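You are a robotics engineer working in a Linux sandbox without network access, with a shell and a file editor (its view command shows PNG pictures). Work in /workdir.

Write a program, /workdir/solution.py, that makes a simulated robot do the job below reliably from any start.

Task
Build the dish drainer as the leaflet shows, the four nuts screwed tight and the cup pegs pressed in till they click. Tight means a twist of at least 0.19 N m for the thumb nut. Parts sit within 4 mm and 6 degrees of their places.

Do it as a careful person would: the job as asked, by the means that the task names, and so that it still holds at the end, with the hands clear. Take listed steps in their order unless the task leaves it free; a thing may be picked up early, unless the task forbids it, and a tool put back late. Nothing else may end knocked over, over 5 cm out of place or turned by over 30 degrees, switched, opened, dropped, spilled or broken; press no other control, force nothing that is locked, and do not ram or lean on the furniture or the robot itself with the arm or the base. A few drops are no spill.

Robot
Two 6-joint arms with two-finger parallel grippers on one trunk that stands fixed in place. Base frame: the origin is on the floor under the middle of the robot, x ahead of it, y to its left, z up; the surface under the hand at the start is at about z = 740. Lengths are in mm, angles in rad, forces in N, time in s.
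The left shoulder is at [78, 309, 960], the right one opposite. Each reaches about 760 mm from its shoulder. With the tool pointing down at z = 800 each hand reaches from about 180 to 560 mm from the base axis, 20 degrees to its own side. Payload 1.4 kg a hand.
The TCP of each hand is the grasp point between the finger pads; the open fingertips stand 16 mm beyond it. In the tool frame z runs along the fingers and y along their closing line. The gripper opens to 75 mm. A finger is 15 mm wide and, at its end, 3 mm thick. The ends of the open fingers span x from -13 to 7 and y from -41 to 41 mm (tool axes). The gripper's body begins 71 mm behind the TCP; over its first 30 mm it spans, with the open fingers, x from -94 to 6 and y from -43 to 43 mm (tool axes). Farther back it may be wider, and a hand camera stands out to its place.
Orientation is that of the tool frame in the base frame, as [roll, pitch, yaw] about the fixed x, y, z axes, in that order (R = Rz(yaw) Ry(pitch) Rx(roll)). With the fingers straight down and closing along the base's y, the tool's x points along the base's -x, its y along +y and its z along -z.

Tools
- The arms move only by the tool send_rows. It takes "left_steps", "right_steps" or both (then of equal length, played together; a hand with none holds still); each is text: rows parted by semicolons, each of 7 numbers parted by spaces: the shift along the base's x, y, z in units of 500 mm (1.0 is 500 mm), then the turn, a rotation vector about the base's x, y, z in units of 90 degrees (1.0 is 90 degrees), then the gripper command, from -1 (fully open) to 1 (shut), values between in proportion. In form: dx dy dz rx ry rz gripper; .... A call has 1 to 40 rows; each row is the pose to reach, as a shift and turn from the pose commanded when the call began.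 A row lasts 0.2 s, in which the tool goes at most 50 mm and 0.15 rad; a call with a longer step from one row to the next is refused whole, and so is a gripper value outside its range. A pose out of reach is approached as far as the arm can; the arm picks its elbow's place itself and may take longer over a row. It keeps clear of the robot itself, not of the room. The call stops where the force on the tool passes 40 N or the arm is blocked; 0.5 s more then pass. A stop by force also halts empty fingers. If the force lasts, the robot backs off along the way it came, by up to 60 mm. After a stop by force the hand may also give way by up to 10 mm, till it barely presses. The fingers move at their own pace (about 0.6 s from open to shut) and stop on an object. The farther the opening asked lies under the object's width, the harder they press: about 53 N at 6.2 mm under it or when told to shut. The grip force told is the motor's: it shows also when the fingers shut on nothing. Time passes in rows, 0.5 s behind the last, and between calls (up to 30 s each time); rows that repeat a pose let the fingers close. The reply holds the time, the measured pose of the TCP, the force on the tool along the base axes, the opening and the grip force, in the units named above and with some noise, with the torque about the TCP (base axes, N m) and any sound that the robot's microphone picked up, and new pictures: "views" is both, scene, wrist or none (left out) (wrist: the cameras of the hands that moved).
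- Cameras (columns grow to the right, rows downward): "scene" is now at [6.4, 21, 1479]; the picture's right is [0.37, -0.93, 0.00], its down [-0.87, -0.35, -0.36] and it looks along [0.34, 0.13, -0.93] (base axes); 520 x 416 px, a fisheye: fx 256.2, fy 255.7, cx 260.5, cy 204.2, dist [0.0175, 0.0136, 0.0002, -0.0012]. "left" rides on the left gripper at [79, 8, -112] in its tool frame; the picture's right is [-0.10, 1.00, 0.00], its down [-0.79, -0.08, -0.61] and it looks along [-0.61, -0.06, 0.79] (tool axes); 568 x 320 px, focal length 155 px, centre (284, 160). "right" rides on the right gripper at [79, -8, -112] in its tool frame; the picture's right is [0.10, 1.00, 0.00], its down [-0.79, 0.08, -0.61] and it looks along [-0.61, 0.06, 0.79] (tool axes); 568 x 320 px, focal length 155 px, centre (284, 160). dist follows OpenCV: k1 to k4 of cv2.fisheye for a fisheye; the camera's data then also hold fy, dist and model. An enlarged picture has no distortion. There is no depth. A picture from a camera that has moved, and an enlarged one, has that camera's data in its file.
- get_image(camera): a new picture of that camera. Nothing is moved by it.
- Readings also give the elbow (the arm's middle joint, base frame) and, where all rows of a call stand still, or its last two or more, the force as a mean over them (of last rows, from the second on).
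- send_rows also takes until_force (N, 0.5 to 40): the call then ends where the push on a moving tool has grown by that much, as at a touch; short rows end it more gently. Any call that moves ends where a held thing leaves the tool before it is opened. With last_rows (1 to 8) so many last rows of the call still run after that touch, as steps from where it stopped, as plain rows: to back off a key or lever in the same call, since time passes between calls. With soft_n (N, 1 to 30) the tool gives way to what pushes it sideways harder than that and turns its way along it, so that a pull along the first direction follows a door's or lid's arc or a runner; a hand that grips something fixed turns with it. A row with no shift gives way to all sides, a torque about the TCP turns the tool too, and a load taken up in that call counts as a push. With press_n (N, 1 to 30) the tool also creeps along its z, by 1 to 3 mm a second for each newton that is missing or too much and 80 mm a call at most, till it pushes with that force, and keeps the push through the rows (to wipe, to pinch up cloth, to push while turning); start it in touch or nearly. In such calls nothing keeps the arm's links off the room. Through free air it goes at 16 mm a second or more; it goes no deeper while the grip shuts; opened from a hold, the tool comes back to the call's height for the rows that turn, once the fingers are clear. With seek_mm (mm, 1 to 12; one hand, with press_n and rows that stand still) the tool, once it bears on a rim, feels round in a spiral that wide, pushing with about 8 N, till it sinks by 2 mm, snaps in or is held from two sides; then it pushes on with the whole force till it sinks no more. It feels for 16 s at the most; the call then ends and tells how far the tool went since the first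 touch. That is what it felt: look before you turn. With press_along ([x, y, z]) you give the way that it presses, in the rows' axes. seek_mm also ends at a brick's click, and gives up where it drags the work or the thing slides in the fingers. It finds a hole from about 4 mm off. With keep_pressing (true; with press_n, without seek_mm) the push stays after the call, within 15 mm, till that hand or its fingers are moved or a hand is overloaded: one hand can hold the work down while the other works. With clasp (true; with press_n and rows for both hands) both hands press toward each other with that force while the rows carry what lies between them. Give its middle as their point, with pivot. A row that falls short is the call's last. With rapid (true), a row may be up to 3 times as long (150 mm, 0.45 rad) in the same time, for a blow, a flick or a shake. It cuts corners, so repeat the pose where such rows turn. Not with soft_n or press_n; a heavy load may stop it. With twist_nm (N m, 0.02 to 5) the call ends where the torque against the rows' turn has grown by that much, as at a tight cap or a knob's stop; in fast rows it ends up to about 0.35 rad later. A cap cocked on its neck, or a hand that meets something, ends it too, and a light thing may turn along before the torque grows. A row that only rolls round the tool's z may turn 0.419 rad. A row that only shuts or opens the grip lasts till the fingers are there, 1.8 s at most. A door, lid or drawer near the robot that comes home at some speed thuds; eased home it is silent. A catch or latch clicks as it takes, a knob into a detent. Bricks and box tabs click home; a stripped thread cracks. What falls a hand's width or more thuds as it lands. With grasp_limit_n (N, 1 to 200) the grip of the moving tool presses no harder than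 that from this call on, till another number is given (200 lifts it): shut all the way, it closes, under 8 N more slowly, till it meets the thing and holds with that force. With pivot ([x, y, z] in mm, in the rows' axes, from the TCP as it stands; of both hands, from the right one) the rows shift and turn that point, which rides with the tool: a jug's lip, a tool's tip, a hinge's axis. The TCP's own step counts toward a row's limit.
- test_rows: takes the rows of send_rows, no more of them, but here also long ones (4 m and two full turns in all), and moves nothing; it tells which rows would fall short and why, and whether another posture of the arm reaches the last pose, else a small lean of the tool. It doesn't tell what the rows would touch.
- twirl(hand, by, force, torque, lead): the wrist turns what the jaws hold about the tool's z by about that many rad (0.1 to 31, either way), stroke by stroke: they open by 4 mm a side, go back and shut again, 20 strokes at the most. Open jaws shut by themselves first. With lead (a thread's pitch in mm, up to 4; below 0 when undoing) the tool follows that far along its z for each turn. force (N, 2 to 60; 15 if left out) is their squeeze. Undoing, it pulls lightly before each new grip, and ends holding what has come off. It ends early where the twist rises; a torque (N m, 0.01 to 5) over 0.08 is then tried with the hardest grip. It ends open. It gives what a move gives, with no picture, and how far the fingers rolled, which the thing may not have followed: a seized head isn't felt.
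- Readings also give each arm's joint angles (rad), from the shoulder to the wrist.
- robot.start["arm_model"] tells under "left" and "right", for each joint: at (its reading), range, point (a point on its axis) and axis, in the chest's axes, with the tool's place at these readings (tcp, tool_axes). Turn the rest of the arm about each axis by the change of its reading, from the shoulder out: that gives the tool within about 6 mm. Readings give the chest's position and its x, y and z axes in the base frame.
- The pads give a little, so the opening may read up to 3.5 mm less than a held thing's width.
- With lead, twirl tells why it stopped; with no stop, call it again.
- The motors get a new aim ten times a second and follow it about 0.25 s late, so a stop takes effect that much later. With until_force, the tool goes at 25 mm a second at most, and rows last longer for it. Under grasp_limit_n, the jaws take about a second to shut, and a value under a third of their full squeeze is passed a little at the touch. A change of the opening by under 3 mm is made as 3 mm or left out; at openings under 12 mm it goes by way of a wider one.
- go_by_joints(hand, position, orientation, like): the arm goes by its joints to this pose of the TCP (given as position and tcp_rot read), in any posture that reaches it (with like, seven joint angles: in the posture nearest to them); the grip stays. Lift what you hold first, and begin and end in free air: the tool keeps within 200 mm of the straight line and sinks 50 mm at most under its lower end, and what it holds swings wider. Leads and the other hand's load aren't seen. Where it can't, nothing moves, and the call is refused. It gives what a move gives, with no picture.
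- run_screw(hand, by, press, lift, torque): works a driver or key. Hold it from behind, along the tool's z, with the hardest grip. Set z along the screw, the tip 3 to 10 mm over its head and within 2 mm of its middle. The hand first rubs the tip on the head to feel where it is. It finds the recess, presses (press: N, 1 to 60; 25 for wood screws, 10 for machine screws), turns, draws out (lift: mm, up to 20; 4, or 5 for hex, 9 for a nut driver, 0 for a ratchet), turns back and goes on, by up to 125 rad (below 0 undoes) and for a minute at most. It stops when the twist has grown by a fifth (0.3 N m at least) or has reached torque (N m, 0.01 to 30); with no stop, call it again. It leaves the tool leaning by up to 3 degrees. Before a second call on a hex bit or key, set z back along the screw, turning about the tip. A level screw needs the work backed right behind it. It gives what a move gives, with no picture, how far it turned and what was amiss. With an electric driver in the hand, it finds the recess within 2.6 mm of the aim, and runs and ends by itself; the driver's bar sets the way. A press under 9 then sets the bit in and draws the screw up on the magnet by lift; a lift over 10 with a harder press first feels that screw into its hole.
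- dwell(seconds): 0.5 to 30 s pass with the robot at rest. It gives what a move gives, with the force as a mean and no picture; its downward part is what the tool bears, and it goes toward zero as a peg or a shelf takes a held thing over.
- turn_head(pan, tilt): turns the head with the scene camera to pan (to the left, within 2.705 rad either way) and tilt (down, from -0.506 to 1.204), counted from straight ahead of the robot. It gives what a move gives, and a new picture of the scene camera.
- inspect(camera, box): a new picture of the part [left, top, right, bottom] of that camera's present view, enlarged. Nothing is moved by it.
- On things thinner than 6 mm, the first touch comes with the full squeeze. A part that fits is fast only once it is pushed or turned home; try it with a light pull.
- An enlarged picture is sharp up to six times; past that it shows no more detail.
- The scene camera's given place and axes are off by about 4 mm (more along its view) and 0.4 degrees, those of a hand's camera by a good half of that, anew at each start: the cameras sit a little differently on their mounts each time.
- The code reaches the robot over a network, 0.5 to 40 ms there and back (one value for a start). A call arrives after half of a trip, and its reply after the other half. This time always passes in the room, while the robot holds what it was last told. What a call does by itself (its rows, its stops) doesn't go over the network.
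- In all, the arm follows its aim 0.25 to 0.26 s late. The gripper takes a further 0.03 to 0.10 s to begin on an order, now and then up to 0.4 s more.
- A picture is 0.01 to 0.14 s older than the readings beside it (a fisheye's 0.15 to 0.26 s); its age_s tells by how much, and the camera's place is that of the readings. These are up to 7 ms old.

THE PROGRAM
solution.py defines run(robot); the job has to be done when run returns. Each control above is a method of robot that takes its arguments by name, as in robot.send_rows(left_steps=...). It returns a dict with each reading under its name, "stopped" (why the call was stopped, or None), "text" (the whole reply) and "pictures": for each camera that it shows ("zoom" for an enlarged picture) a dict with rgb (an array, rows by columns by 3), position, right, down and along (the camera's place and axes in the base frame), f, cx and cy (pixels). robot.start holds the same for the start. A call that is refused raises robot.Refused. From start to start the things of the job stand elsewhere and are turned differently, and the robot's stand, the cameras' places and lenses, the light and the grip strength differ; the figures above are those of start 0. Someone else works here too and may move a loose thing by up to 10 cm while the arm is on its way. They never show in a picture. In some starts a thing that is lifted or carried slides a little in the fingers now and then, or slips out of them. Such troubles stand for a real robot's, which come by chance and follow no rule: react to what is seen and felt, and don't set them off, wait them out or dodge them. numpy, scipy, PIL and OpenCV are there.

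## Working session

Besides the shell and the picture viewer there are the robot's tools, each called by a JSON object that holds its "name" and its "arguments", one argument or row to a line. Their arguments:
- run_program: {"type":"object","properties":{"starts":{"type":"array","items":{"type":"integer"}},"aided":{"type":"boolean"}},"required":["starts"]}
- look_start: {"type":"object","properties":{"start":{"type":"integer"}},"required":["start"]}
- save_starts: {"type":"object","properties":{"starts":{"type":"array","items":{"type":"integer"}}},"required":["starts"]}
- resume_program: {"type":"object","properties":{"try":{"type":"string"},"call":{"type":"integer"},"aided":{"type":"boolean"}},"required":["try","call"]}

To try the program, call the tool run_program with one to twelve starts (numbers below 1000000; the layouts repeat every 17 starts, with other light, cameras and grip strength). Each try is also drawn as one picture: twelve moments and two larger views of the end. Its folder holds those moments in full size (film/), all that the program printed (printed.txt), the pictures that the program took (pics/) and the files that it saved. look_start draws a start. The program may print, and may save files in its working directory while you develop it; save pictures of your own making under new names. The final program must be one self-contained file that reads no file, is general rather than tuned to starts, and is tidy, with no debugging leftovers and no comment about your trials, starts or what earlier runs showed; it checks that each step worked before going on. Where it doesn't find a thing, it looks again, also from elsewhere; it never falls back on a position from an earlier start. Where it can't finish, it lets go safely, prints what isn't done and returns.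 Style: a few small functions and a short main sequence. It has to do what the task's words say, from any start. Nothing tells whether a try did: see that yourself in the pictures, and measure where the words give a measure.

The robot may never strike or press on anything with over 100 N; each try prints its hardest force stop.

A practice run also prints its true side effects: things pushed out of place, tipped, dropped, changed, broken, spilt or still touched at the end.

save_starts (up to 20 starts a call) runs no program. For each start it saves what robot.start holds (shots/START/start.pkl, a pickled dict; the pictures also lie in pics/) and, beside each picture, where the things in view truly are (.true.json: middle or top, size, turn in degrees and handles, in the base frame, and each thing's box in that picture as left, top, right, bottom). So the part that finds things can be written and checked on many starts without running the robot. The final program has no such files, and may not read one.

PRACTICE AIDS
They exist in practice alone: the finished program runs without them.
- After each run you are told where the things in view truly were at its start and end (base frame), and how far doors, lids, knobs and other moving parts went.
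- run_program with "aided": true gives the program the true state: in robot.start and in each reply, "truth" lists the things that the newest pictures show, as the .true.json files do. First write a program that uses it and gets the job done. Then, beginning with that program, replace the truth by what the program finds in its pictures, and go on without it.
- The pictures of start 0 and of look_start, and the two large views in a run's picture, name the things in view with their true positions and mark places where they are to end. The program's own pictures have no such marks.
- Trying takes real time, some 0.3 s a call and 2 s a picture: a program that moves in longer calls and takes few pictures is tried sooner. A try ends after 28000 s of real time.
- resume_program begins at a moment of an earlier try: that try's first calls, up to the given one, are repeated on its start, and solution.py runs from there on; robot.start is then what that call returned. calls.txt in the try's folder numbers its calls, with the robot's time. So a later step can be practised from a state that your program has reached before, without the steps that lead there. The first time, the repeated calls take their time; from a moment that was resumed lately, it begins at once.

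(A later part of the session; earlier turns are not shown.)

```bash
cd /workdir; cat src/h_skills.py src/i_main.py
```

```text
# ---------------------------------------------------------------- handling the parts

def look(world, hand, view, traced, slack, spots):
    """Fits some bodies to a view of the hand's camera and to enlargements of some spots (body, points)."""
    scene, slack = world.scene(), [loose(hand.wrist, 1.5 * PLAY)] + slack
    fit([view], traced, slack, scene, (4, 3, 2), 3)
    views = [view] + [v for v in (enlarge(world.robot, hand.name, view, apply(b.pose, p)) for b, p in spots) if v]
    share, _ = fit(views, traced, slack, scene, (5, 3, 2))
    hand.keep_play()
    debug("  look", {b.kind: round(float(s), 2) for b, s in share.items()}, *[f"{b.kind}:{gap(T, b.local) * K}" for b, T, _ in slack])  # DEV
    snap(views, traced, world, traced[0].kind)  # DEV
    return share


def around(body):
    return body, skin(body.kind)


def root_of(body):
    return body if body.parent is None else root_of(body.parent)


def landmarks(world, body):
    """The thing on the table that a body rides on, and what else stands on that; of the drainer, only the large parts."""
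    root = root_of(body)
    return [b for b in world.family(root) if b is root or root is not world.base or b.kind in ("rail", "pot")]


def standing_slack(body):
    """Hoops and pegs can lean in their holes."""
    return loose(body, SNUG + {"hoop": (0, 0, 0, 0, 0.04, 0), "peg": (0, 0, 0, 0.02, 0.02, 0)}.get(body.kind.split()[-1], np.zeros(6)))


def lose(world, part):
    part.put(part.pose)
    world.lost.add(part)
    world.untight = [nut for nut in world.untight if nut is not part]


def on_edge(world, hand, view, nut, upright):
    """Whether a view shows a nut standing on its edge, better than the share it shows of an upright one. If so, notes how."""
    before, scene, trials = nut.local, world.scene(), []
    view = enlarge(world.robot, hand.name, view, apply(before, 2.2 * skin("nut"))) or view
    for yaw in np.radians(np.arange(-90, 90, 15)):
        nut.local = on_table(*before[:2, 3], yaw) @ frame((-7, 0, 12.7), ry(np.pi / 2))
        best_nudge(view, [nut], nut, lattice(0, (14, 15), (14, 15), 0, 0, 0), scene, 2.5)
        trials.append((fit([view], [nut], [loose(nut, 0, 3, 3, 0.15, 0, 0)], scene, (5, 3, 2))[0][nut], nut.local))
    share, pose = max(trials, key=lambda trial: trial[0])
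    debug("edge %.2f %.2f" % (upright, share), apply(pose, (0, 0, 7)), np.degrees(np.arctan2(pose[1, 2], pose[0, 2])).round())  # DEV
    nut.local = pose if share > max(upright + 0.1, 0.6) else before
    return nut.fallen


def look_at(world, hand, part, search_mm, search_rad=0.06):
    """Finds exactly where a standing part is. A rail that was moved along itself looks much the same from close by."""
    root, *others = landmarks(world, part)
    own = [part] if part.solids and part is not root else []
    others = [b for b in others if b is not part]
    slack = [loose(b, 0.7, 0.7, 0.5, 0.01, 0.04, 0.01) for b in own] + [standing_slack(b) for b in others]
    before, view, shift = part.local, hand.view(), (search_mm, search_mm // 2 * 2 + 1)
    turn = 0 if root.kind in ROUND and not root.fallen else (search_rad, int(search_rad * 40) * 2 + 1)
    steps = lattice(shift, shift, 0, 0, 0, turn)
    best_nudge(view, own + [root] + others, root, steps @ np.kron(np.eye(2), root.pose[:3, :3]) if root.fallen else steps, world.scene(), spacing=3)
    if own and "hoop" in part.kind:
        best_nudge(view, [part], part, lattice(0, 0, 0, 0, (0.08, 17), 0), world.scene(), spacing=3)
    if part.kind == "divider" and part is root:
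        trials = [nudged(part.local, step) for step in lattice((2, 3), (2, 3), 0, 0, 0, (0.7, 11))]
        part.local = max(trials, key=lambda pose: support(view, part, pose, world.scene()))
    share = look(world, hand, view, own + [root] + others, [sliding(root, 4, 0.05)] + slack, [around((own + [root])[0])])
    if part.kind == "nut" and part is root and not part.fallen and share[part] < 0.6 and on_edge(world, hand, view, part, share[part]):
        raise Trouble("a nut stands on its edge")
    usual = min([seen for place, seen in world.doubts if norm(place - root.place) < 14], default=1)
    if (root.kind == "rail" and share[root] < usual - 0.1) or max(share[b] for b in [root] + others) < 0.4:
        world.doubts.append((root.place, share[root]))
        world.lost |= {root} - {world.base}
        raise Trouble(f"the {root.kind} is not where it was")
    world.unseen[part] = world.unseen[part] + 1 if own and share[part] < 0.4 else 0
    if world.unseen[part]:
        part.local = before
        if world.unseen[part] > 2:
            lose(world, part)
        raise Trouble(f"the {part.kind} is not seen where it was")


def come_down(hand, pose):
    """Brings the open fingers down to a pose, or as near as they get without bearing on anything."""
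    idle = hand.force[2]
    hand.settle(pose)
    if hand.force[2] - idle > 5:
        debug("  touch", hand.force, hand.pose[2, 3] - pose[2, 3])  # DEV
        hand.relax(1)
    if norm((hand.pose - pose)[:3, 3]) > 6:
        raise Trouble(f"something is in the way of the {hand.name} hand")


def approach(world, hand, part, pose):
    """Finds a part, and brings the open fingers round it: to a pose that moves with it."""
    grip, on_part = GRIPS[part.kind], inv(part.pose) @ pose
    if blind(pose):
        travel(world, hand, vantage(Room(world), pose, grip.opening), grip.opening)
        look_at(world, hand, part, 16)
    travel(world, hand, withdrawn(part.pose @ on_part, grip.lift + 10), grip.opening)
    for height, search_mm in ((18, 16), (0, 4)):
        if not blind(pose):
            look_at(world, hand, part, search_mm)
        come_down(hand, withdrawn(part.pose @ on_part, height))
    debug("  there", part.kind, hand.force, gap(part.pose @ on_part, hand.pose) * K)  # DEV


def close(hand, newtons):
    hand.set_opening(0, grasp_limit_n=newtons)
    hand.send([hand.aim] * (4 if newtons < 10 else 2))


def take(world, plan):
    """Grips a part and lifts it clear of its seat. One that sticks, sits askew or slides far is set down again."""
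    hand, part, grip = plan.hand, plan.part, GRIPS[plan.part.kind]
    approach(world, hand, part, plan.take)
    close(hand, 8)
    hand.pinch.local, hand.snapped, hand.origin = frame(PAD), False, (part.local, part.parent)
    hand.seat = inv(plan.hold @ frame(PAD))
    hand.held, part.parent, part.local = part, hand.pinch, hand.seat
    hand.set_opening(0, grasp_limit_n=200)
    start = hand.pose
    hand.go(raised(start, grip.lift), 10, hold=3)
    debug("  lifted", part.kind, hand.opening, hand.force, "%.1f" % (hand.aim - hand.read)[2, 3])  # DEV
    slid = note_slide(world, hand, hand.view())
    if hand.opening > grip.width + 3 or (hand.aim - hand.read)[2, 3] > 14 or slid > SLIDE:
        hand.go(raised(start, slid), 6)
        release(world, hand, *hand.origin)
        raise Trouble(f"the {part.kind} does not come away cleanly")


def foot_of(part):
    return skin(part.kind)[skin(part.kind)[:, 2] < 25]


def crosswise(part):
    """Whether a held part has one finger on top and one underneath."""
    return abs(part.local[1, 2]) > 0.7


def note_slide(world, hand, view):
    """Finds how far the held part has slid down in the fingers. That is its seat from now on."""
    if crosswise(hand.held):
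        return 0
    part, before, scene = hand.held, hand.pinch.local, world.scene()
    points, height = apply(part.pose, skin(part.kind)), part.place[2]
    depth = int(max(points[:, 2].max() - hand.pinch.place[2], 0)) + 7
    points = points[norm(points - hand.pinch.place) < 45]
    view = enlarge(world.robot, hand.name, view, [points + 8 * UP, points - depth * UP]) or view
    unmoved = support(view, part, part.pose, scene)
    best_nudge(view, [part], hand.pinch, np.outer(np.arange(-depth, 9), np.r_[hand.pinch.pose[2, :3], 0, 0, 0]), scene, 2.5, 2)
    debug("  slide", gap(before, hand.pinch.local)[:3], "%.2f %.2f" % (unmoved, support(view, part, part.pose, scene)))  # DEV
    if norm(gap(before, hand.pinch.local)) > 3.5 and 1 - support(view, part, part.pose, scene) < 0.65 * (1 - unmoved):
        correct_depth(hand, 0)
    else:
        hand.pinch.local = before
    return height - part.place[2]


def sight(world, hand, parent, wide):
    """Finds how the held part sits in the fingers, and where the thing is that it goes into."""
    part, view, neighbours = hand.held, hand.view(), landmarks(world, parent) if parent else []
    edge_on = "hoop" in part.kind and not crosswise(part)
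    slack = [(hand.pinch, frame(PAD), [1.5, 0.3, 1.5, 0.008, 0.001 if edge_on else 0.04, 0.008])]
    slack += [sliding(parent, 1.5, 0.01)] + [standing_slack(b) for b in neighbours[1:]] if parent else []
    if wide:
        note_slide(world, hand, view)
    if wide and not edge_on:
        best_nudge(view, [part], hand.pinch, lattice((6, 9), 0, (3, 5), 0, (0.12, 9), 0), world.scene(), spacing=3)
    if wide and parent:
        best_nudge(view, neighbours, parent, lattice((14, 15), (14, 15), 0, 0, 0, (0.03, 5)), world.scene(), spacing=3)
    spots = [around(part)] if part.kind in ("rail", "nut") else [(part, np.vstack([foot_of(part), foot_of(part) - 20 * UP]))]
    share = look(world, hand, view, [part] + neighbours, slack, spots)
    world.unseen[part] = world.unseen[part] + 1 if share[part] < 0.3 else 0
    if world.unseen[part] or max([share[b] for b in neighbours], default=1) < 0.4:
        hand.pinch.local, part.local = frame(PAD), hand.seat
        raise Trouble(f"the {part.kind} or its place is not to be seen")


def shaken(T, about, row, size):
    """A pose on a rosette round T, of that size in mm."""
    way = size * np.sin(1.257 * row) * np.array([np.cos(0.27 * row), np.sin(0.27 * row), 0])
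    return shifted(turned(T, UP * 0.005 * size * np.sin(1.7 * row), about), way)


def line_up(world, hand, goal, parent):
    """Aims the held part at a pose on a parent, going by what the camera sees of both.
    A fading shake frees the joints each time, so that the mean of what they leave can be taken out."""
    part, left = hand.held, []
    for i in range(6):
        sight(world, hand, parent, i == 0)
        target = parent.pose @ goal if parent else goal
        miss = norm(apply(target, foot_of(part)) - apply(part.pose, foot_of(part))).max()
        debug("  miss", gap(target, part.pose) * K)  # DEV
        left += [gap(hand.aim, hand.read)] * (i > 0)
        aim = hand.reading_at(target @ inv(part.pose) @ hand.pose)
        hand.slide(nudged(aim, -np.mean(left, 0)) if left else aim, 8, hold=0)
        if not parent or (i > 1 and miss < 3):
            return
        hand.send([shaken(hand.aim, part.place, row + 6 * i, 3 - 0.3 * row) for row in range(11)])


def lower(hand, floor, shake):
    """Lowers the part till it rests, shaking it where it enters or sticks."""
    part, level, rows = hand.held, hand.aim, itertools.count()
    top, idle, depth, stuck = part.place[2], hand.force[2], 0, 0
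    while stuck < (6 if shake else 2):
        before = part.place[2]
        entering = shake and depth < 9
        end = top - before + (4 if entering or stuck else np.clip(before - floor, 4, 6))
        path = np.linspace(end - 4.5 if stuck else depth, end, 13 if entering or (shake and stuck) else 3)[1:]
        sizes = shake * (len(path) > 2) * np.minimum(np.arange(len(path))[::-1] / 2, 1)
        hand.send([shaken(raised(level, -z), part.place, next(rows), size) for z, size in zip(path, sizes)])
        depth, stuck = end, stuck + 1 if before - part.place[2] < 1.2 or hand.force[2] - idle > 6 else 0
        debug("  lower %.1f" % (part.place[2] - floor), stuck, "%.1f" % hand.force[2], end=";")  # DEV
        if stuck and part.place[2] - floor < (7 if part.kind == "peg" else 3.5):
            break
    debug()  # DEV


def bear_down(hand):
    """Pushes the held part down till it yields no more; the joints' friction alone can stall a lighter touch."""
    for _ in range(4):
        before = hand.read[2, 3]
        hand.push(-5 * UP, (0, 0, 0))
        debug("  bear %.1f" % (before - hand.read[2, 3]), hand.force)  # DEV
        if before - hand.read[2, 3] < 1.8:
            return


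def correct_depth(hand, error):
    """A picture tells the way to the held part better than its distance. A touch has shown its height to be out by so much,
    which says the less about that distance, the flatter the camera looks."""
    part = hand.held
    ray = unit(part.place - hand.camera.place)
    pose = shifted(part.pose, -error * ray * ray[2] / (ray[2] ** 2 + 0.05))
    hand.pinch.local = frame(PAD)
    part.put(pose, hand.pinch)


def lift_off(hand, part):
    hand.go(withdrawn(hand.pose, GRIPS[part.kind].lift + 8), 8)


def let_go(hand, part):
    """Opens the fingers by stages, so that a part has come to rest before it is free to tip, and lifts them."""
    hand.relax(-1)
    close(hand, 2)
    for _ in range(2):
        hand.set_opening(hand.opening + 3.4)
    lift_off(hand, part)


def release(world, hand, pose, parent):
    part = hand.held
    if parent is world.base and (part.kind == "nut" or (part.kind == "peg" and not hand.snapped)):
        world.untight.append(part)
    part.parent, part.local, hand.held = parent, pose, None
    let_go(hand, part)


def insert(world, hand, goal, parent, entry):
    """Lowers the held part into its place. Where it comes to rest on the rim instead, that tells how to aim better.
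    A nut is first set on the tip of its stud on purpose, since seat and tip lie too close together to tell apart."""
    part, grip = hand.held, GRIPS[hand.held.kind]
    floor = (parent.pose @ goal)[2, 3]
    for aside, farther in [(6, 0)] * (part.kind == "nut") + [(0, mm) for mm in (0, 0, 0, 2.5, -2.5, 5, -5)]:
        ahead = unit((part.place - hand.camera.place) * (1, 1, 0)) @ parent.pose[:3, :3]
        line_up(world, hand, shifted(goal, entry * UP + farther * ahead + aside * np.cross(UP, ahead)), parent)
        correct_depth(hand, 0)
        lower(hand, *((floor + grip.rim, 0) if aside else (floor, 3)))
        if part.kind == "nut":
            bear_down(hand)
        if (part.kind == "peg" and hand.snapped) or (part.kind == "divider" and part.place[2] - floor < grip.seated):
            return
        sight(world, hand, parent, True)
        debug("  seated", aside, farther, gap(parent.pose @ goal, part.pose) * K)  # DEV
        *across, height = part.place - (parent.pose @ goal)[:3, 3]
        level = np.ptp(apply(part.pose, foot_of(part) * (1, 1, 0))[:, 2]) < 7.5
        beside_stud = part.kind == "nut" and height < -grip.seated
        if height < grip.seated and norm(across) < 6 and level and not (aside or beside_stud):
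            return
        if grip.rim and abs(height - grip.rim) < 8 and (aside or part.kind != "nut"):
            correct_depth(hand, height - grip.rim)
        hand.go(raised(hand.pose, floor + entry + 4 - part.place[2]), 6)
    if hand.origin[1] is None:
        hand.errands = []
        give(world, hand, *hand.origin)
        lose(world, part)
< truncated lines 292-308 >
... hand, raised(goal, entry), None)
        lower(hand, goal[2, 3], 0)
        if part.place[2] - goal[2, 3] > 6.5 and goal[2, 2] > 0.99:
            raise Trouble(f"something lies where the {part.kind} was to be set down")
    if part.kind == "peg" and parent is world.base:
        push_home(hand)
    release(world, hand, goal, parent)
    look_at(world, hand, part, 4)
    if parent:
        part.local = goal


def carry(world, plan, goal, parent):
    """Takes a part to a goal, and notes where it is to go after each setback on the way: to that place again; at length,
    if it came from the table, back there, or a small one onto any free spot, to be taken afresh."""
    part = plan.part
    again, back = [(goal, parent)] * bool(parent), [(part.local, part.parent)] * (part.kind not in SMALL or bool(part.fallen))
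    plan.hand.errands = again * (7 if part.parent else 2) + back * 2
    take(world, plan)
    give(world, plan.hand, goal, parent)


def back_off(world, hand):
    """After a setback: notes what has slipped, lets go of what is not being carried, and lifts the hand."""
    part = hand.held
    if part and hand.opening < THINNEST:
        hand.held = None
        if part.kind == "peg" and norm((part.place - Body(part.kind, *hand.origin).place)[:2]) < 15:
            part.local, part.parent = hand.origin
        else:
            lose(world, part)
    hand.relax()
    if not hand.held and hand.grip > 0.9:
        hand.set_opening(hand.opening + 8)
    for height in (40, 25, 10):
        clear = (raised if hand.held else withdrawn)(hand.pose, height)
        if hand.pose[2, 3] < TABLE_Z + 150 and np.isfinite(strain(hand.joints_to(clear), 0.02)):
            with contextlib.suppress(Trouble):
                hand.go(clear, 8)
            return


def push_home(hand):
    """Pushes the gripped peg straight down, harder and harder, till it clicks."""
    start = apply(hand.read, PAD)
    for _ in range(12):
        if not hand.snapped and hand.force[2] < 30:
            hand.push(-3.5 * UP, (start - apply(hand.read, PAD)) * (0.7, 0.7, 0))
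            debug("  press", apply(hand.read, PAD) - start, hand.force, hand.snapped)  # DEV


def press(world, peg):
    """Grips a peg afresh that stands in its socket, and pushes it home."""
    plan = plan_transfer(Room(world, [peg]), world.hands, peg, peg.pose)
    if not plan.hand:
        raise Trouble("there is no room to press a peg")
    approach(world, plan.hand, peg, plan.take)
    plan.hand.snapped = False
    close(plan.hand, 8)
    close(plan.hand, 200)
    push_home(plan.hand)
    let_go(plan.hand, peg)
    if not plan.hand.snapped:
        raise Trouble("a peg does not click")


def screw(world, nut):
    """Turns a nut down its stud, stroke by stroke. Once it is snug, a slow stroke has to meet the full twist."""
    base, seat = world.base, frame((*nut.local[:2, 3], FLOOR + RAIL_HEIGHT))
    turn, snug, stops = 0.0, False, 0
    cost, hand, tilt, first, last = plan_strokes(Room(world, [nut]), world.hands, (base.pose @ seat)[:3, 3])
    debug("strokes", cost, np.degrees([tilt, first, last]))  # DEV
    if np.isinf(cost):
        raise Trouble("there is no room to turn a nut")

    def at(heading):
        return grasp(nut.place + GRIPS["nut"].heights[0] * UP, heading, tilt)

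    def sweep(a, b, pace, **options):
        return hand.glide(lambda u: hand.reading_at(at(a + (b - a) * u)), pace, **options)["stopped"]

    approach(world, hand, nut, at(first))
    while turn < 60:
        close(hand, 200 if snug else 25)
        if abs(hand.opening - GRIPS["nut"].width) > 2.5:
            raise Trouble("the fingers have missed a nut")
        stopped = sweep(first, first - 0.35, 6, twist_nm=0.27) if snug else sweep(first, last, 24, twist_nm=0.2)
        now = first - wrap(first - yaw_of(hand.pose @ frame(rotation=DOWN)) - 1) - 1
        debug("  stroke", np.degrees(first - now).round(), (hand.reply[hand.name + "_torque"][2] * 100).__round__(), "!" * bool(stopped), end=";")  # DEV
        hand.set_opening(35)
        turn += first - now
        left = max(nut.local[2, 3] - seat[2, 3] - (first - now) / (2 * np.pi), 0)
        nut.local = raised(seat, left)
        if snug:
            before = base.pose
            look_at(world, hand, nut, 8, 0.3)
            debug("  turns %.2f" % (turn / 6.283), "base", gap(before, base.pose) * K)  # DEV
            stops = stops + 1 if stopped or gap(before, base.pose)[5] < -0.06 else 0
            if stops >= (1 if left < 0.7 else 3):
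                return lift_off(hand, nut)
        snug = bool(stopped) or (not snug and left == 0)
        sweep(now, first, 24)
    raise Trouble("a nut does not get tight")


def straighten(world, hoop):
    """Looks whether a hoop leans in its holes, and if so stands it upright with the fingertips. Tells whether it leaned."""
    seat = hoop.local = frame(hoop.local[:3, 3], rz(np.pi * round(yaw_of(hoop.local) / np.pi)))
    plan = plan_transfer(Room(world, [hoop]), world.hands, hoop, hoop.pose)
    if not plan.hand:
        return False
    hand, on_hoop = plan.hand, inv(hoop.pose) @ plan.take
    on_hoop = raised(on_hoop, GRIPS[hoop.kind].heights[-1] - apply(on_hoop, PAD)[2])
    travel(world, hand, raised(hoop.pose @ on_hoop, 34), 19)
    look_at(world, hand, hoop, 8)
    leaning = abs(gap(seat, hoop.local)[4]) > 0.035
    debug("lean", hoop.kind, gap(seat, hoop.local) * K, leaning)  # DEV
    if leaning:
        come_down(hand, raised(hoop.pose @ on_hoop, 18))
        look_at(world, hand, hoop, 4)
        come_down(hand, hoop.pose @ on_hoop)
        close(hand, 8)
        hand.settle(world.base.pose @ seat @ on_hoop)
        let_go(hand, hoop)
    hoop.local = seat
    return leaning


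def drag(world, plan, thing, shift):
    """Slides a thing over the table."""
    hand = plan.hand
    approach(world, hand, plan.part, plan.take)
    close(hand, 8)
    close(hand, 200)
    start = hand.pose
    with contextlib.suppress(Trouble):
        hand.go(shifted(start, shift), 8)
        hand.settle(shifted(start, shift), within=3)
    debug("  pulled", thing.kind, hand.force, hand.opening, hand.pose[:3, 3] - start[:3, 3])  # DEV
    moved = (hand.pose - start)[:3, 3] * (1, 1, 0)
    thing.local = shifted(thing.local, moved)
    world.slid[thing] += moved
    hand.relax()
    hand.set_opening(hand.opening + 14)
    lift_off(hand, plan.part)
    look_at(world, hand, thing, 16)


def slide_aside(world, thing, shift):
    """Clears a thing's way of small things and slides it. Tells whether the way could be cleared."""
    path = distance_to(hull_mask(np.vstack([extent([thing]), extent([thing]) + shift]))) < 10
    for other in small_things(world, thing):
        if in_way(thing, shift[None], other)[0]:
            cost, plan, spot = plan_rest(world, other, avoid=path)
            if cost > 7:
                world.stuck.add(other)
                return False
            debug("rest", other.kind, other.place, spot[:3, 3], cost, plan.hand.name)  # DEV
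            carry(world, plan, spot, None)
    plan = plan_drag(world, thing, shift) if shift.any() else NO_WAY
    debug("shift", shift, thing.kind, plan.cost)  # DEV
    if plan.hand:
        drag(world, plan, thing, shift)
    return True


def return_holders(world):
    """Slides the holders that were pulled aside back to near where they stood."""
    for holder in world.holders:
        way = world.slid[holder]
        shifts = np.vstack([lathe(0, 0, [(24, 0)], 12), np.zeros(3)]) - way
        cost = slide_costs(world, holder, shifts) + norm(shifts) / 100
        if norm(way) > ASTRAY and np.isfinite(cost.min()):
            slide_aside(world, holder, shifts[cost.argmin()])


# ---------------------------------------------------------------- the leaflet's steps

STEPS = {"rail": [(0, y, FLOOR) for y in RAIL_Y],
         "nut": [(x, y, FLOOR + RAIL_HEIGHT + THREAD) for x in (-STUD_X, STUD_X) for y in RAIL_Y],
         "tall hoop": [(x, np.mean(RAIL_Y), FLOOR) for x in HOOP_X[:3]],
         "low hoop": [(x, np.mean(RAIL_Y), FLOOR) for x in HOOP_X[3:]],
         "peg": [(x, y, FLOOR) for x, y in SOCKETS],
         "pot": [(*RING, FLOOR)],
         "divider": [(*RING, FLOOR + 4)]}


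def spare(world, kind):
    return [b for b in world.standing() if b.kind == kind and b.parent is not world.base]


def open_places(world, kind):
    built = [b.local[:3, 3] for b in world.kit if b.kind == kind and b.parent is world.base]
    return [place for place in STEPS[kind] if all(norm(place - other) > 12 for other in built)]


def jobs_left(world, now):
    jobs = []
    for kind in STEPS:
        sides = {"left" if b.place[1] > 0 else "right" for b in spare(world, kind)}
        hands = list(SIDE) if kind == "nut" or not sides else sides
        jobs += [(hands, place, 1 if kind == now else 0.5) for place in open_places(world, kind)]
    return jobs


def choose_places(world, kind, parts):
    """The places to fill next: the farthest from the parts first, so that nothing is in the way later."""
    places, side = open_places(world, kind), shoulder("left" if parts[0].place[1] > 0 else "right")
    return places if kind == "nut" or parts[0].fallen else [max(places, key=lambda place: norm(apply(world.base.pose, place) - side))]


def easiest(world, parts):
    """The easiest transfer of one of some like parts into the drainer, and its place there."""
    places = [frame(place) for place in choose_places(world, parts[0].kind, parts)]
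    options = [(plan_transfer(room, world.hands, part, world.base.pose @ goal), goal)
               for part in parts for room in [Room(world, [part])] for goal in places]
    return min(options, key=lambda option: option[0].cost)


def add_part(world, parts):
    """Builds in the easiest of some like parts. If even that is awkward, hands it on by way of the table or makes room for it.
    Tells whether there was anything that it could do."""
    plan, goal = easiest(world, parts)
    debug("plan", parts[0].kind, "%.1f" % plan.cost, plan.hand and plan.hand.name, plan.part.place, goal[:3, 3])  # DEV
    if plan.cost > 3 and not plan.part.parent:
        cost, first, spot = plan_rest(world, plan.part, world.base.pose @ goal)
        if cost < plan.cost:
            debug("relay", cost, spot[:3, 3])  # DEV
            carry(world, first, spot, None)
            return True
    if plan.cost > 3:
        cost, thing, shift = plan_room(world, plan.part, lambda: easiest(world, [plan.part])[0].cost)
        if cost + 1.2 < plan.cost:
            debug("relay", cost)  # DEV
            slide_aside(world, thing, shift)
            return True
    if plan.hand:
        carry(world, plan, goal, world.base)
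    return bool(plan.hand)


def add_next(world, kind):
    """Goes on with a part of a kind: a fallen one first, unless the others are in its way."""
    fallen, standing = [[part for part in spare(world, kind) if part.fallen == down] for down in (True, False)]
    if not any(add_part(world, parts) for parts in (fallen, standing) if parts):
        world.lost |= set(fallen)
        raise Trouble(f"no hand can bring a {kind} to its place" if fallen or standing else f"no {kind} is to be found")


def do_step(world, kind):
    """Builds in all parts of one kind; each nut or peg is made fast before the next is fetched."""
    if world.step != kind:
        return_holders(world)
        world.step = kind
    world.stuck.clear()
    while not slide_aside(world, world.base, plan_shift(world, jobs_left(world, kind))):
        continue
    for _ in range(20):
        checkpoint(world, f"{kind}{len(open_places(world, kind))}{'s' * len(world.untight)}")  # DEV
        if world.untight:
            {"nut": screw, "peg": press}[kind](world, world.untight[0])
            world.untight.pop(0)
        elif open_places(world, kind):
            add_next(world, kind)
        else:
            return
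        world.whim = 0
    raise Trouble(f"the {kind}s get no nearer to their places")


def build(world):
    """Goes through the leaflet's steps from wherever the work stands."""
    for hand in world.hands:
        if hand.held and hand.errands and world.unseen[hand.held] < 3:
            give(world, hand, *hand.errands.pop(0))
        elif hand.held:
            give(world, hand, free_spot(world, hand), None)
    for kind in STEPS:
        if open_places(world, kind) or any(part.kind == kind for part in world.untight):
            checkpoint(world, kind)  # DEV
            do_step(world, kind)
    checkpoint(world, "end")  # DEV
    hoops = [b for b in world.standing() if b.kind == "tall hoop"]
    for _ in range(3):
        if not [hoop for hoop in sorted(hoops, key=lambda b: -b.local[0, 3]) if straighten(world, hoop)]:
            break


def get_ready(world):
    """Frees the hands from where they are, takes stock of the table and makes sure of the arms."""
    for hand in world.hands:
        back_off(world, hand)
    top = survey(world)
    for hand in world.hands:
        if len(hand.sightings) < 4:
            calibrate_camera(world, hand)
            calibrate_arm(world, hand)
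    search_by_hand(world)
    map_table(world, top)
    for part in [part for part in world.kit if part in world.lost and part.kind in TUMBLING]:
        search_fallen(world, top, part, open_places(world, part.kind))
        top = survey(world)


def attempt(*steps):
    """Runs some steps till one fails. Tells whether all worked."""
    try:
        for step in steps:
            step()
        return True
    except Exception as trouble:
        print("Setback:", trouble)
        if not isinstance(trouble, Trouble): debug(traceback.format_exc())  # DEV
        debug("SETBACK", trouble, [f.name for f in traceback.extract_tb(trouble.__traceback__)][1:], CALLS[0])  # DEV
        return False


def leave_off(world, hand):
    """Sets down what a hand still holds, where it came from or else on the table, and takes the hand away."""
    attempt(lambda: back_off(world, hand))
    if hand.held:
        attempt(lambda: give(world, hand, *hand.origin))
    if hand.held:
        attempt(lambda: back_off(world, hand), lambda: give(world, hand, free_spot(world, hand), None))
    attempt(lambda: back_off(world, hand), lambda: park(world, hand))


def left_to_do(world):
    return ([f"{kind} not built in" for kind in STEPS for _ in open_places(world, kind)]
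            + [f"{part.kind} not fast" for part in world.untight]
            + [f"{holder.kind} not put back" for holder in world.holders if norm(world.slid[holder]) > 50])


def run(robot, world=None):
    world, setbacks = world or World(robot), collections.Counter()
    while max(setbacks.values(), default=0) < 7 and not attempt(lambda: get_ready(world), lambda: build(world)):
        setbacks[len(left_to_do(world))] += 1
        world.whim = setbacks[len(left_to_do(world))] - 1
    for hand in world.hands:
        leave_off(world, hand)
    print("Not done: " + ", ".join(left_to_do(world)) if left_to_do(world) else "The drainer is built.")
```

```bash
cd /workdir; sed -n 288,312p src/h_skills.py; cat src/d_hand.py
```

```text
    if hand.origin[1] is None:
        hand.errands = []
        give(world, hand, *hand.origin)
        lose(world, part)
    raise Trouble(f"the {part.kind} does not go into its place")


def give(world, hand, goal, parent):
    """Sets the held part into its place on a parent, or onto the table."""
    part, grip = hand.held, GRIPS[hand.held.kind]
    entry = grip.entry if parent is world.base else grip.lift if parent else 12
    variants = goal @ turns_of(part.kind)
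    poses = (parent.pose if parent else np.eye(4)) @ variants @ inv(part.pose) @ hand.pose
    cost = Room(world).cost(hand, poses, grip.width + 6, entry + 8)
    goal = variants[cost.argmin()]
    travel(world, hand, raised(poses[cost.argmin()], entry + 11))
    if parent:
        insert(world, hand, goal, parent, entry)
    else:
        with contextlib.suppress(Trouble):
            line_up(world, hand, raised(goal, entry), None)
        lower(hand, goal[2, 3], 0)
        if part.place[2] - goal[2, 3] > 6.5 and goal[2, 2] > 0.99:
            raise Trouble(f"something lies where the {part.kind} was to be set down")
    if part.kind == "peg" and parent is world.base:
# ---------------------------------------------------------------- one arm with its gripper and camera

FULL_OPENING, THINNEST = 75.0, 8.0
TOOL_TO_WRIST = frame(-WRIST_TO_TCP)
PAD, EYE = np.array([-1.5, 0, 9]), np.array([79, 0, -112])
PLAY = np.array([1.0, 1.0, 1.0, 0.009, 0.009, 0.009])
JOINT_STIFFNESS = np.array([400e3, 400e3, 400e3, 10e3, 10e3, 10e3])
UNKNOWN_ARM = np.array([7.0, 7.0, 7.0, 0.06, 0.06, 0.05])


def tool_pose(point, heading=0.0, tilt=0.0):
    """Fingers down at a point, the camera looking toward the heading, the tips leaning that way by the tilt."""
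    return frame(point, rz(heading) @ ry(-tilt) @ DOWN)


def eased(count):
    u = np.arange(1, count + 1) / count
    return 0.3 * u + 0.7 * (u - np.sin(2 * np.pi * u) / (2 * np.pi))


def aim_reached(aims, text):
    """How far a call has got along its aims, by its reply: a row that falls short is the last."""
    short = re.search(r"out of reach.*?row (\d+).*?short by ([\d.]+) mm and ([\d.]+) rad", text)
    if not short:
        return aims[-1]
    row, missing = int(short[1]), np.hypot(float(short[2]), MM[3] * float(short[3]))
    back = gap(aims[row], aims[row - 1])
    return nudged(aims[row], back * min(missing / (norm(back * MM) + 1e-6), 1))


class Hand:
    """Poses given to its methods are true ones; the joints' zero errors and play lie between them and the readings."""

    def __init__(self, robot, name):
        self.robot, self.name = robot, name
        self.zero, self.shift, self.play = np.zeros(6), np.zeros(3), np.eye(4)
        self.sightings, self.errands, self.origin, self.seat = [], [], None, None
        self.wrist = Body("wrist", np.eye(4))
        self.tool = Body("palm", inv(TOOL_TO_WRIST), self.wrist)
        self.fingers = [Body(kind, np.eye(4), self.tool) for kind in ("finger+", "finger-")]
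        self.pinch = Body("pinch", frame(PAD), self.tool)
        self.bodies, self.held, self.grip, self.snapped = [self.tool] + self.fingers, None, -1.0, False
        self.note(robot.start)
        self.aim = self.read
        self.camera = Body("camera", inv(self.read) @ camera_pose(robot.start["pictures"][name]), self.tool)

    def note(self, reply):
        """Takes in the readings of a reply."""
        self.reply, key = reply, self.name + "_"
        self.snapped |= bool(re.search("heard:.*(snap|click)", reply["text"]))
        self.read = frame(reply[key + "position"], Rotation.from_euler("xyz", reply[key + "tcp_rot"]).as_matrix())
        self.opening, self.force = reply[key + "opening"], np.array(reply[key + "contact_force"])
        self.joints = self.joints_near(self.read, np.delete(reply[key + "joint angles"], 2))
        self.wrist.local = self.true_pose(self.joints) @ self.play @ TOOL_TO_WRIST
        for finger, s in zip(self.fingers, (1, -1)):
            finger.local = frame((0, s * max(self.opening, 0) / 2, 0))
        return reply

    def joints_near(self, T, otherwise, within=0.05):
        q = joints_for(self.name, T)
        return q if abs(q - otherwise).max() < within else otherwise

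    def true_pose(self, joints):
        return shifted(chain(self.name, joints + self.zero)[2], self.shift)

    def joints_to(self, T):
        return joints_for(self.name, shifted(T, -self.shift)) - self.zero

    def reading_at(self, T):
        """What the arm would read with the tool truly at T."""
        q = self.joints_to(T @ inv(self.play))
        if np.isnan(q).any():
            raise Trouble(f"the {self.name} hand cannot reach {T[:3, 3].round()}")
        return chain(self.name, q)[2]

    @property
    def pose(self):
        return self.tool.pose

    def send(self, aims, **options):
        for batch in [aims[i:i + 40] for i in range(0, len(aims), 40)]:
            rows = [np.r_[(T[:3, 3] - self.aim[:3, 3]) / 500, rotvec(T @ inv(self.aim)) / (np.pi / 2), self.grip] for T in batch]
            text = ";".join(" ".join(f"{v:.6f}" for v in row) for row in rows)
            try:
                reply = self.note(self.robot.send_rows(**{self.name + "_steps": text}, **options))
            except self.robot.Refused as refusal:
                raise Trouble(f"a move was refused: {refusal}")
            self.aim = self.read if reply["stopped"] else aim_reached([self.aim] + batch, reply["text"])
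            if self.held and self.opening < THINNEST:
                raise Trouble(f"the {self.held.kind} is not in the {self.name} hand")
            if reply["stopped"] and "twist_nm" not in options:
                raise Trouble(f"the {self.name} arm was stopped: {reply['stopped']}")
            if reply["stopped"]:
                break
            if norm(gap(self.aim, batch[-1]) * MM) > 14:
                raise Trouble(f"the {self.name} arm falls short of {batch[-1][:3, 3].round()}")
        return reply

    def glide(self, at, pace, hold=1, **options):
        """Follows the aims at(u), u from 0 to 1, at no more than pace mm a row."""
        marks = [at(u) for u in np.linspace(0, 1, 9)]
        steps = np.array([gap(A, B) for A, B in zip(marks, marks[1:])])
        count = int(8 * 1.7 * max(norm(steps[:, :3]).max() / pace, norm(steps[:, 3:]).max() / min(0.12, pace / 200))) + 1
        return self.send([at(u) for u in eased(count)] + [marks[-1]] * hold, **options)

    def swing(self, route, pace=40):
        """Goes through a list of joint postures. In free air the arm rests near its aim, or else that was noted wrongly."""
        self.play = np.eye(4)
        if norm(gap(self.aim, self.read) * MM) > 7:
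            debug("RESYNC", gap(self.aim, self.read) * K, CALLS[0])  # DEV
            self.aim = self.read
        for goal in route:
            start = self.joints_near(self.aim, self.joints)
            self.glide(lambda u: chain(self.name, start + u * (goal - start))[2], pace, hold=0)

    def slide(self, aim, pace=20, **options):
        """Moves the aim in a straight line."""
        start, step = self.aim, gap(self.aim, aim)
        return self.glide(lambda u: nudged(start, u * step), pace, **options)

    def go(self, T, pace=20, **options):
        return self.slide(self.reading_at(T), pace, **options)

    def settle(self, T, within=0.6):
        """Goes to T and takes out what the joints' friction leaves, unless something is in the way."""
        goal, idle = self.reading_at(T), self.force
        self.slide(goal if norm(goal[:3, 3] - self.read[:3, 3]) > 3 else self.aim @ inv(self.read) @ goal, 10)
        for _ in range(4):
            miss = (goal - self.read)[:3, 3]
            if norm(miss * (1, 1, 0.5)) < within or norm(self.force - idle) > 16:
                break
            self.send([shifted(self.aim, 0.8 * miss.clip(-5, 5))])

    def relax(self, lift=0.0):
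        """Stops pressing on whatever the hand touches."""
        self.slide(raised(self.read, lift))

    def push(self, force, shift):
        """Bends the soft joints so that the pads push with that much more force, and shifts the aim."""
        points, axes, T = chain(self.name, self.joints)
        bend = np.cross(axes, apply(T, PAD) - points) @ force / JOINT_STIFFNESS
        return self.slide(shifted(chain(self.name, self.joints_near(self.aim, self.joints, 0.4) + bend)[2], shift), 6, hold=2)

    def set_opening(self, width, **options):
        self.grip = float(np.clip(1 - 2 * width / FULL_OPENING, -1, 1))
        return self.send([self.aim] * 2, **options)

    def view(self):
        reply = self.send([self.aim], views="wrist")
        return View(reply["pictures"][self.name], self.camera)

    def keep_play(self):
        """Keeps what a picture has shown about the tool's pose for the next small moves."""
        self.play = inv(self.true_pose(self.joints)) @ self.pose

    def learn(self, information):
        """Refits the joints' zero errors with one more sighting: the tool's pose now, known to that information."""
        noise = np.linalg.inv(information + 1e-6 * np.eye(6)) + np.diag(PLAY ** 2)
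        self.sightings.append((self.joints, self.wrist.pose, np.linalg.inv(noise)))
        prior = np.diag(1 / np.array([0.02, 0.02, 0.02, 0.06, 0.04, 0.04, 2.5, 2.5, 1.5]) ** 2)
        for _ in range(3):
            H, g = prior.copy(), -prior @ np.r_[self.zero, self.shift]
            for q, seen, weight in self.sightings:
                points, axes, T = chain(self.name, q + self.zero)
                W = shifted(T, self.shift) @ TOOL_TO_WRIST
                R = W[:3, :3]
                J = np.block([[R.T @ np.cross(axes, points[5] - points).T, R.T], [R.T @ axes.T, np.zeros((3, 3))]])
                miss = gap(W, seen)
                weight = weight / (1 + miss @ weight @ miss / 30)
                H, g = H + J.T @ weight @ J, g + J.T @ weight @ miss
            step = np.linalg.solve(H, g)
            self.zero, self.shift = self.zero + step[:6], self.shift + step[6:]
        self.play = np.eye(4)
        self.note(self.reply)


def enlarge(robot, name, view, points, margin=6.0):
    """An enlarged view around some points; None if they lie outside the view."""
    pixels, depth = view.project(np.reshape(points, (-1, 3)))
    pixels = pixels[(depth > 20) & view.holds(pixels, 0)]
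    if not len(pixels):
        return None
    low, high = pixels.min(0) - margin, pixels.max(0) + margin
    half = view.size / 2 * np.clip(((high - low) / view.size).max(), 1 / 6, 1)
    middle = np.clip((low + high) / 2, half, view.size - half)
    box = [int(v) for v in np.r_[middle - half, middle + half]]
    return View(robot.inspect(camera=name, box=box)["pictures"]["zoom"], view.camera)
```

```bash
cd /workdir; cat src/g_world.py; grep -n "not to be seen" runs/067_start216/debug.txt | head -2
```

```text
# ---------------------------------------------------------------- what the robot knows of the table

CERTAIN = {"nut": 0.62, "rail": 0.47, "pot": 0.35, "divider": 0.35}


class World:
    def __init__(self, robot):
        self.robot, self.hands = robot, [Hand(robot, name) for name in SIDE]
        kinds = ["base", "hoop holder", "peg holder", "rail", "rail", "divider", "pot"] + ["nut"] * 4
        self.kit = [Body(kind, on_table(0, 0)) for kind in kinds]
        self.base, hoops, pegs = self.kit[:3]
        self.kit += [Body("tall hoop" if i > 2 else "low hoop", frame(seat), hoops) for i, seat in enumerate(HOLDER_SEATS)]
        self.kit += [Body("peg", frame((55 * i, 0, 5)), pegs) for i in (-1, 0, 1)]
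        self.head, self.trunk = Body("head", np.eye(4)), Body("trunk", np.eye(4))
        self.lost, self.untight = set(self.kit[:len(kinds)]), []
        self.clutter, self.table, self.busy = np.full(MAP_SIZE, TABLE_Z, np.float32), np.zeros(MAP_SIZE, bool), None
        self.holders, self.slid, self.stuck = [hoops, pegs], {body: np.zeros(3) for body in self.kit}, set()
        self.unseen, self.doubts, self.step, self.whim = collections.Counter(), [], None, 0

    def standing(self, without=()):
        gone = [*without, *self.lost, *[hand.tool for hand in self.hands]]
        return [body for body in self.kit if not any(body.rides_on(other) for other in gone)] + [self.trunk]

    def missing(self):
        """The lost things that should be standing on the table."""
        return [b for b in self.kit if b in self.lost and b.kind not in SLENDER and not (b.kind in TUMBLING and b.fallen)]

    def scene(self):
        return self.standing() + [body for hand in self.hands for body in hand.bodies + [hand.held] if body]

    def family(self, body):
        return [other for other in self.kit if other.rides_on(body)]


def travel(world, hand, goal, opening=None):
    """Takes a hand to a pose, with the other one out of the way."""
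    for other in world.hands:
        if other is not hand:
            park(world, other)
    move(world, hand, goal, opening)


def move(world, hand, goal, opening=None):
    stops = plan_route(Room(world), hand, goal, max(hand.opening, opening or 0))
    if norm(hand.true_pose(stops[0])[:3, 3] - hand.pose[:3, 3]) > 5:
        hand.go(hand.true_pose(stops[0]), 25)
    if opening is not None:
        hand.grip = 1 - 2 * opening / FULL_OPENING
    hand.swing(stops[1:])
    hand.go(goal, 20)


def park(world, hand):
    s = SIDE[hand.name]
    aside = tool_pose(shoulder(hand.name) + (50, s * 240, 60), 1.35 * s, 0.35)
    if norm(hand.pose[:3, 3] - aside[:3, 3]) > 30:
        move(world, hand, aside)


def search(world, top, bodies, anywhere=True):
    """Looks for some things in a view from above. Those that it does not show are lost."""
    for body in bodies:
        world.lost.add(body)
        before = body.local
        quality = find(top, body, world.family(body), world.scene(), anywhere)
        debug("find" if anywhere else "check", body.kind, round(quality, 2), body.place)  # DEV
        if quality > CERTAIN.get(body.kind, 0.2):
            world.lost.remove(body)
        if body in world.lost or (not anywhere and norm(gap(before, body.local) * MM) < 14):
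            body.local = before


def map_table(world, top):
    """Notes where the table is sure to be, and what else stands around."""
    busy = world.busy & unexplained(top, world.standing())
    if not any(way.any() for way in world.slid.values()):
        points = extent(world.standing()[:-1])
        box = hull_mask(corners(*zip(points.min(0), points.max(0))))
        world.table |= hull_mask(points) | (box & (distance_to(busy) > 10) & paint_masks(top)[PAINT["table"]])
    world.clutter = clutter_heights(top, busy & (MAP[..., 0] > MAP[world.table][:, 0].min()))


def head_view(world):
    """The table from above, through the head's camera. At first the robot's own plate shows how far that camera is off."""
    world.robot.turn_head(pan=0.0, tilt=1.0)
    boxes = [[left, top, left + 110, top + 110] for top in (100, 200) for left in (55, 155, 255, 355)]
    pictures = [world.robot.inspect(camera="scene", box=box)["pictures"]["zoom"] for box in boxes]
    views = [View(picture, Body("camera", camera_pose(picture), world.head)) for picture in pictures]
    if world.base in world.lost:
        top, plate = top_view(views), Body("plate", np.eye(4))
        best_nudge(top, [plate], plate, lattice((16, 17), (16, 17), 0, 0, 0, 0), [plate], spacing=2)
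        fit([top], [plate], [loose(plate, 7, 7, 8, 0, 0, 0.007)], [plate], (6, 4, 3, 2), 1)
        world.head.local = inv(plate.local) @ world.head.local
        debug("head", gap(np.eye(4), world.head.local) * K)  # DEV
    return top_view(views)


def survey(world):
    """Finds all that stands on the table. Returns the view of it."""
    for hand in world.hands:
        park(world, hand)
    top = head_view(world)
    in_view = distance_to(covered(top, [world.trunk])) > 12
    search(world, top, [b for b in world.standing()[:-1] if b.parent is None and not b.fallen and in_view[cells_of(b.place)]], False)
    search(world, top, world.missing())
    snap([top], world.standing()[:-1], world, "survey")  # DEV
    if world.base in world.lost:
        raise Trouble("the base is not to be seen")
    world.busy = unexplained(top, world.scene())
    map_table(world, top)
    return top


def search_by_hand(world):
    """Looks for the lost things with the hands' cameras, first where the robot hides the table from its head."""
    for x, y in itertools.product((210, 400, 600), (-100, 100, -330, 330)):
        hand = world.hands[y < 0]
        if world.missing() and not hand.held:
            for pose in viewpoints(world, hand, np.array([x, y, TABLE_Z]), 1, (150, 200)):
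                travel(world, hand, pose)
                top = top_view([hand.view()])
                search(world, top, world.missing())
                snap([top], world.standing()[:-1], world, "hand")  # DEV


def search_fallen(world, top, part, places):
    """Looks for a part that may lie any way round, or in one of some places on the base: roughly from the head, then from close by.
    One that stands on the table is left to the next survey."""
    tops, views, known, before = [top], [], world.standing(), part.local
    part.local = tumbled_poses(tops, part, known, 1)[0]
    points = apply(part.pose, skin(part.kind))
    hand = world.hands[int(points[:, 1].mean() < 0)]
    for pose in viewpoints(world, hand, points.mean(0), 3, (170, 230), 0.55, 0.3):
        travel(world, hand, pose, None if hand.held else FULL_OPENING)
        view = hand.view()
        view.camera = Body("camera", view.camera.pose)
        tops.append(top_view([view], world.table & ~covered(top_view([view]), known)))
        views.append(enlarge(world.robot, hand.name, view, points[:, None] + lathe(0, 0, [(40, 0)], 4)) or view)
    share = find_tumbled(tops, views, part, known) if views else 0
    debug("fallen", part.kind, "%.2f" % share, apply(part.pose, (0, 0, NAMES[part.kind][1])), "tilt %.0f" % np.degrees(np.arccos(part.pose[2, 2])), [(t["centre"], t["tilt"]) for t in TAPE[-1].get("truth") or [] if t["name"] == NAMES[part.kind][0]])  # DEV
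    world.lost.remove(part); snap(views or tops, [part], world, "fallen"); world.lost.add(part)  # DEV
    if share < 0.55:
        part.local = before
        raise Trouble(f"the {part.kind} that fell is not to be seen")
    come_to_rest(part, [(place, world.base) for place in places] + [(seat, world.holders[0]) for seat in HOLDER_SEATS])
    if part.fallen or part.parent:
        world.lost.remove(part)


def come_to_rest(part, seats):
    """Takes a fallen part to be flat on the table, or in one of some seats, if it lies that near to it."""
    if part.kind == "rail" and part.pose[2, 2] < 0:
        part.local = part.local @ frame(RAIL_HEIGHT * UP, rx(np.pi))
    points = apply(part.pose, skin(part.kind))
    for local, parent in [(settled(part.kind, part.pose), None)] + [(frame(place), parent) for place, parent in seats]:
        poses = Body(part.kind, local, parent).pose @ turns_of(part.kind)
        if norm(carried(poses, skin(part.kind)) - points).mean(1).min() < 6.5:
            part.local, part.parent = local, parent


def calibrate_camera(world, hand):
    """Finds how the camera sits on the gripper, by the fingertips."""
    hand.set_opening(60)
    view, slack = hand.view(), [loose(hand.camera, 2, 2, 2, 0.003, 0.003, 0.003)]
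    fit([view], hand.fingers, slack, world.scene(), (4, 3, 2), 2)
    tips = [apply(finger.pose, (0, 0, z)) for finger in hand.fingers for z in (16, -20)]
    fit([enlarge(world.robot, hand.name, view, tips)], hand.fingers, slack, world.scene(), (5, 3, 2))
    debug("camera", gap(slack[0][1], hand.camera.local) * K)  # DEV


def viewpoints(world, hand, target, count, heights, above=0.3, within=0.5):
    """Poses, as unlike each other as may be, from which the hand's camera shows a point about so far above its axis."""
    rng, room = np.random.default_rng(world.whim), Room(world)
    draws = rng.uniform((-280, -250, heights[0], -np.pi, -0.25), (60, 250, heights[1], np.pi, 0.45), (1500, 5))
    poses = np.array([tool_pose(target + draw[:3], *draw[3:]) for draw in draws])
    seen = (np.linalg.inv(poses @ hand.camera.local) @ np.r_[target, 1])[:, :3]
    postures = hand.joints_to(poses)
    off_axis = np.arccos(unit(seen) @ unit(np.array([0, -above, 1])))
    cost = strain(postures) + off_axis + norm(seen) / 500
    good = np.argsort(cost)[:250]
    good = good[np.isfinite(cost[good]) & (off_axis[good] < within) & (room.clearance(poses[good], hand_skin(60), True) > 30)]
    chosen = list(good[:1])
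    while 0 < len(chosen) < count:
        unlike = norm((postures[good, None] - postures[chosen]) * (2, 1, 1, 1.5, 1.5, 1)).min(1)
        chosen.append(good[(unlike - cost[good]).argmax()])
    return sorted(poses[chosen], key=lambda T: hand.joints_to(T)[5])


def calibrate_arm(world, hand):
    """Finds the errors of an arm's joints from views of the base."""
    base, hand.sightings = world.base, []
    for pose in viewpoints(world, hand, base.place, 7, (160, 220)):
        travel(world, hand, pose)
        view, slack, scene = hand.view(), [loose(hand.wrist, 2 * UNKNOWN_ARM)], world.scene()
        before = hand.pose  # DEV
        best_nudge(view, [base], hand.wrist, lattice(0, 0, 0, (0.12, 17), (0.12, 17), (0.09, 5)), scene, blur=2, spacing=6)
        fit([view], [base], slack, scene, (6, 4, 3))
        halves = [apply(base.pose, corners(x, (-110, 110), (0, 40))) for x in ((-150, 0), (0, 150))]
        views = [v for v in (enlarge(world.robot, hand.name, view, half) for half in halves) if v]
        share, information = fit(views or [view], [base], slack, scene, (4, 3, 2))
        debug(hand.name, "share %.2f" % share[base], hand.pose[:3, 3] - before[:3, 3], rotvec(hand.pose @ inv(before)) * 1e3)  # DEV
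        if share[base] > 0.6:
            hand.learn(information * 0.1)
    debug("zero", hand.zero * 1e3, hand.shift)  # DEV
    if len(hand.sightings) < 4:
        raise Trouble(f"the {hand.name} hand does not see the base where it should be")


192:SETBACK the rail or its place is not to be seen ['<lambda>', 'build', 'do_step', 'add_next', '<genexpr>', 'add_part', 'carry', 'give', 'insert', 'line_up', 'g', 'sight'] 382
206:SETBACK the base is not to be seen ['<lambda>', 'get_ready', 'survey'] 397
```

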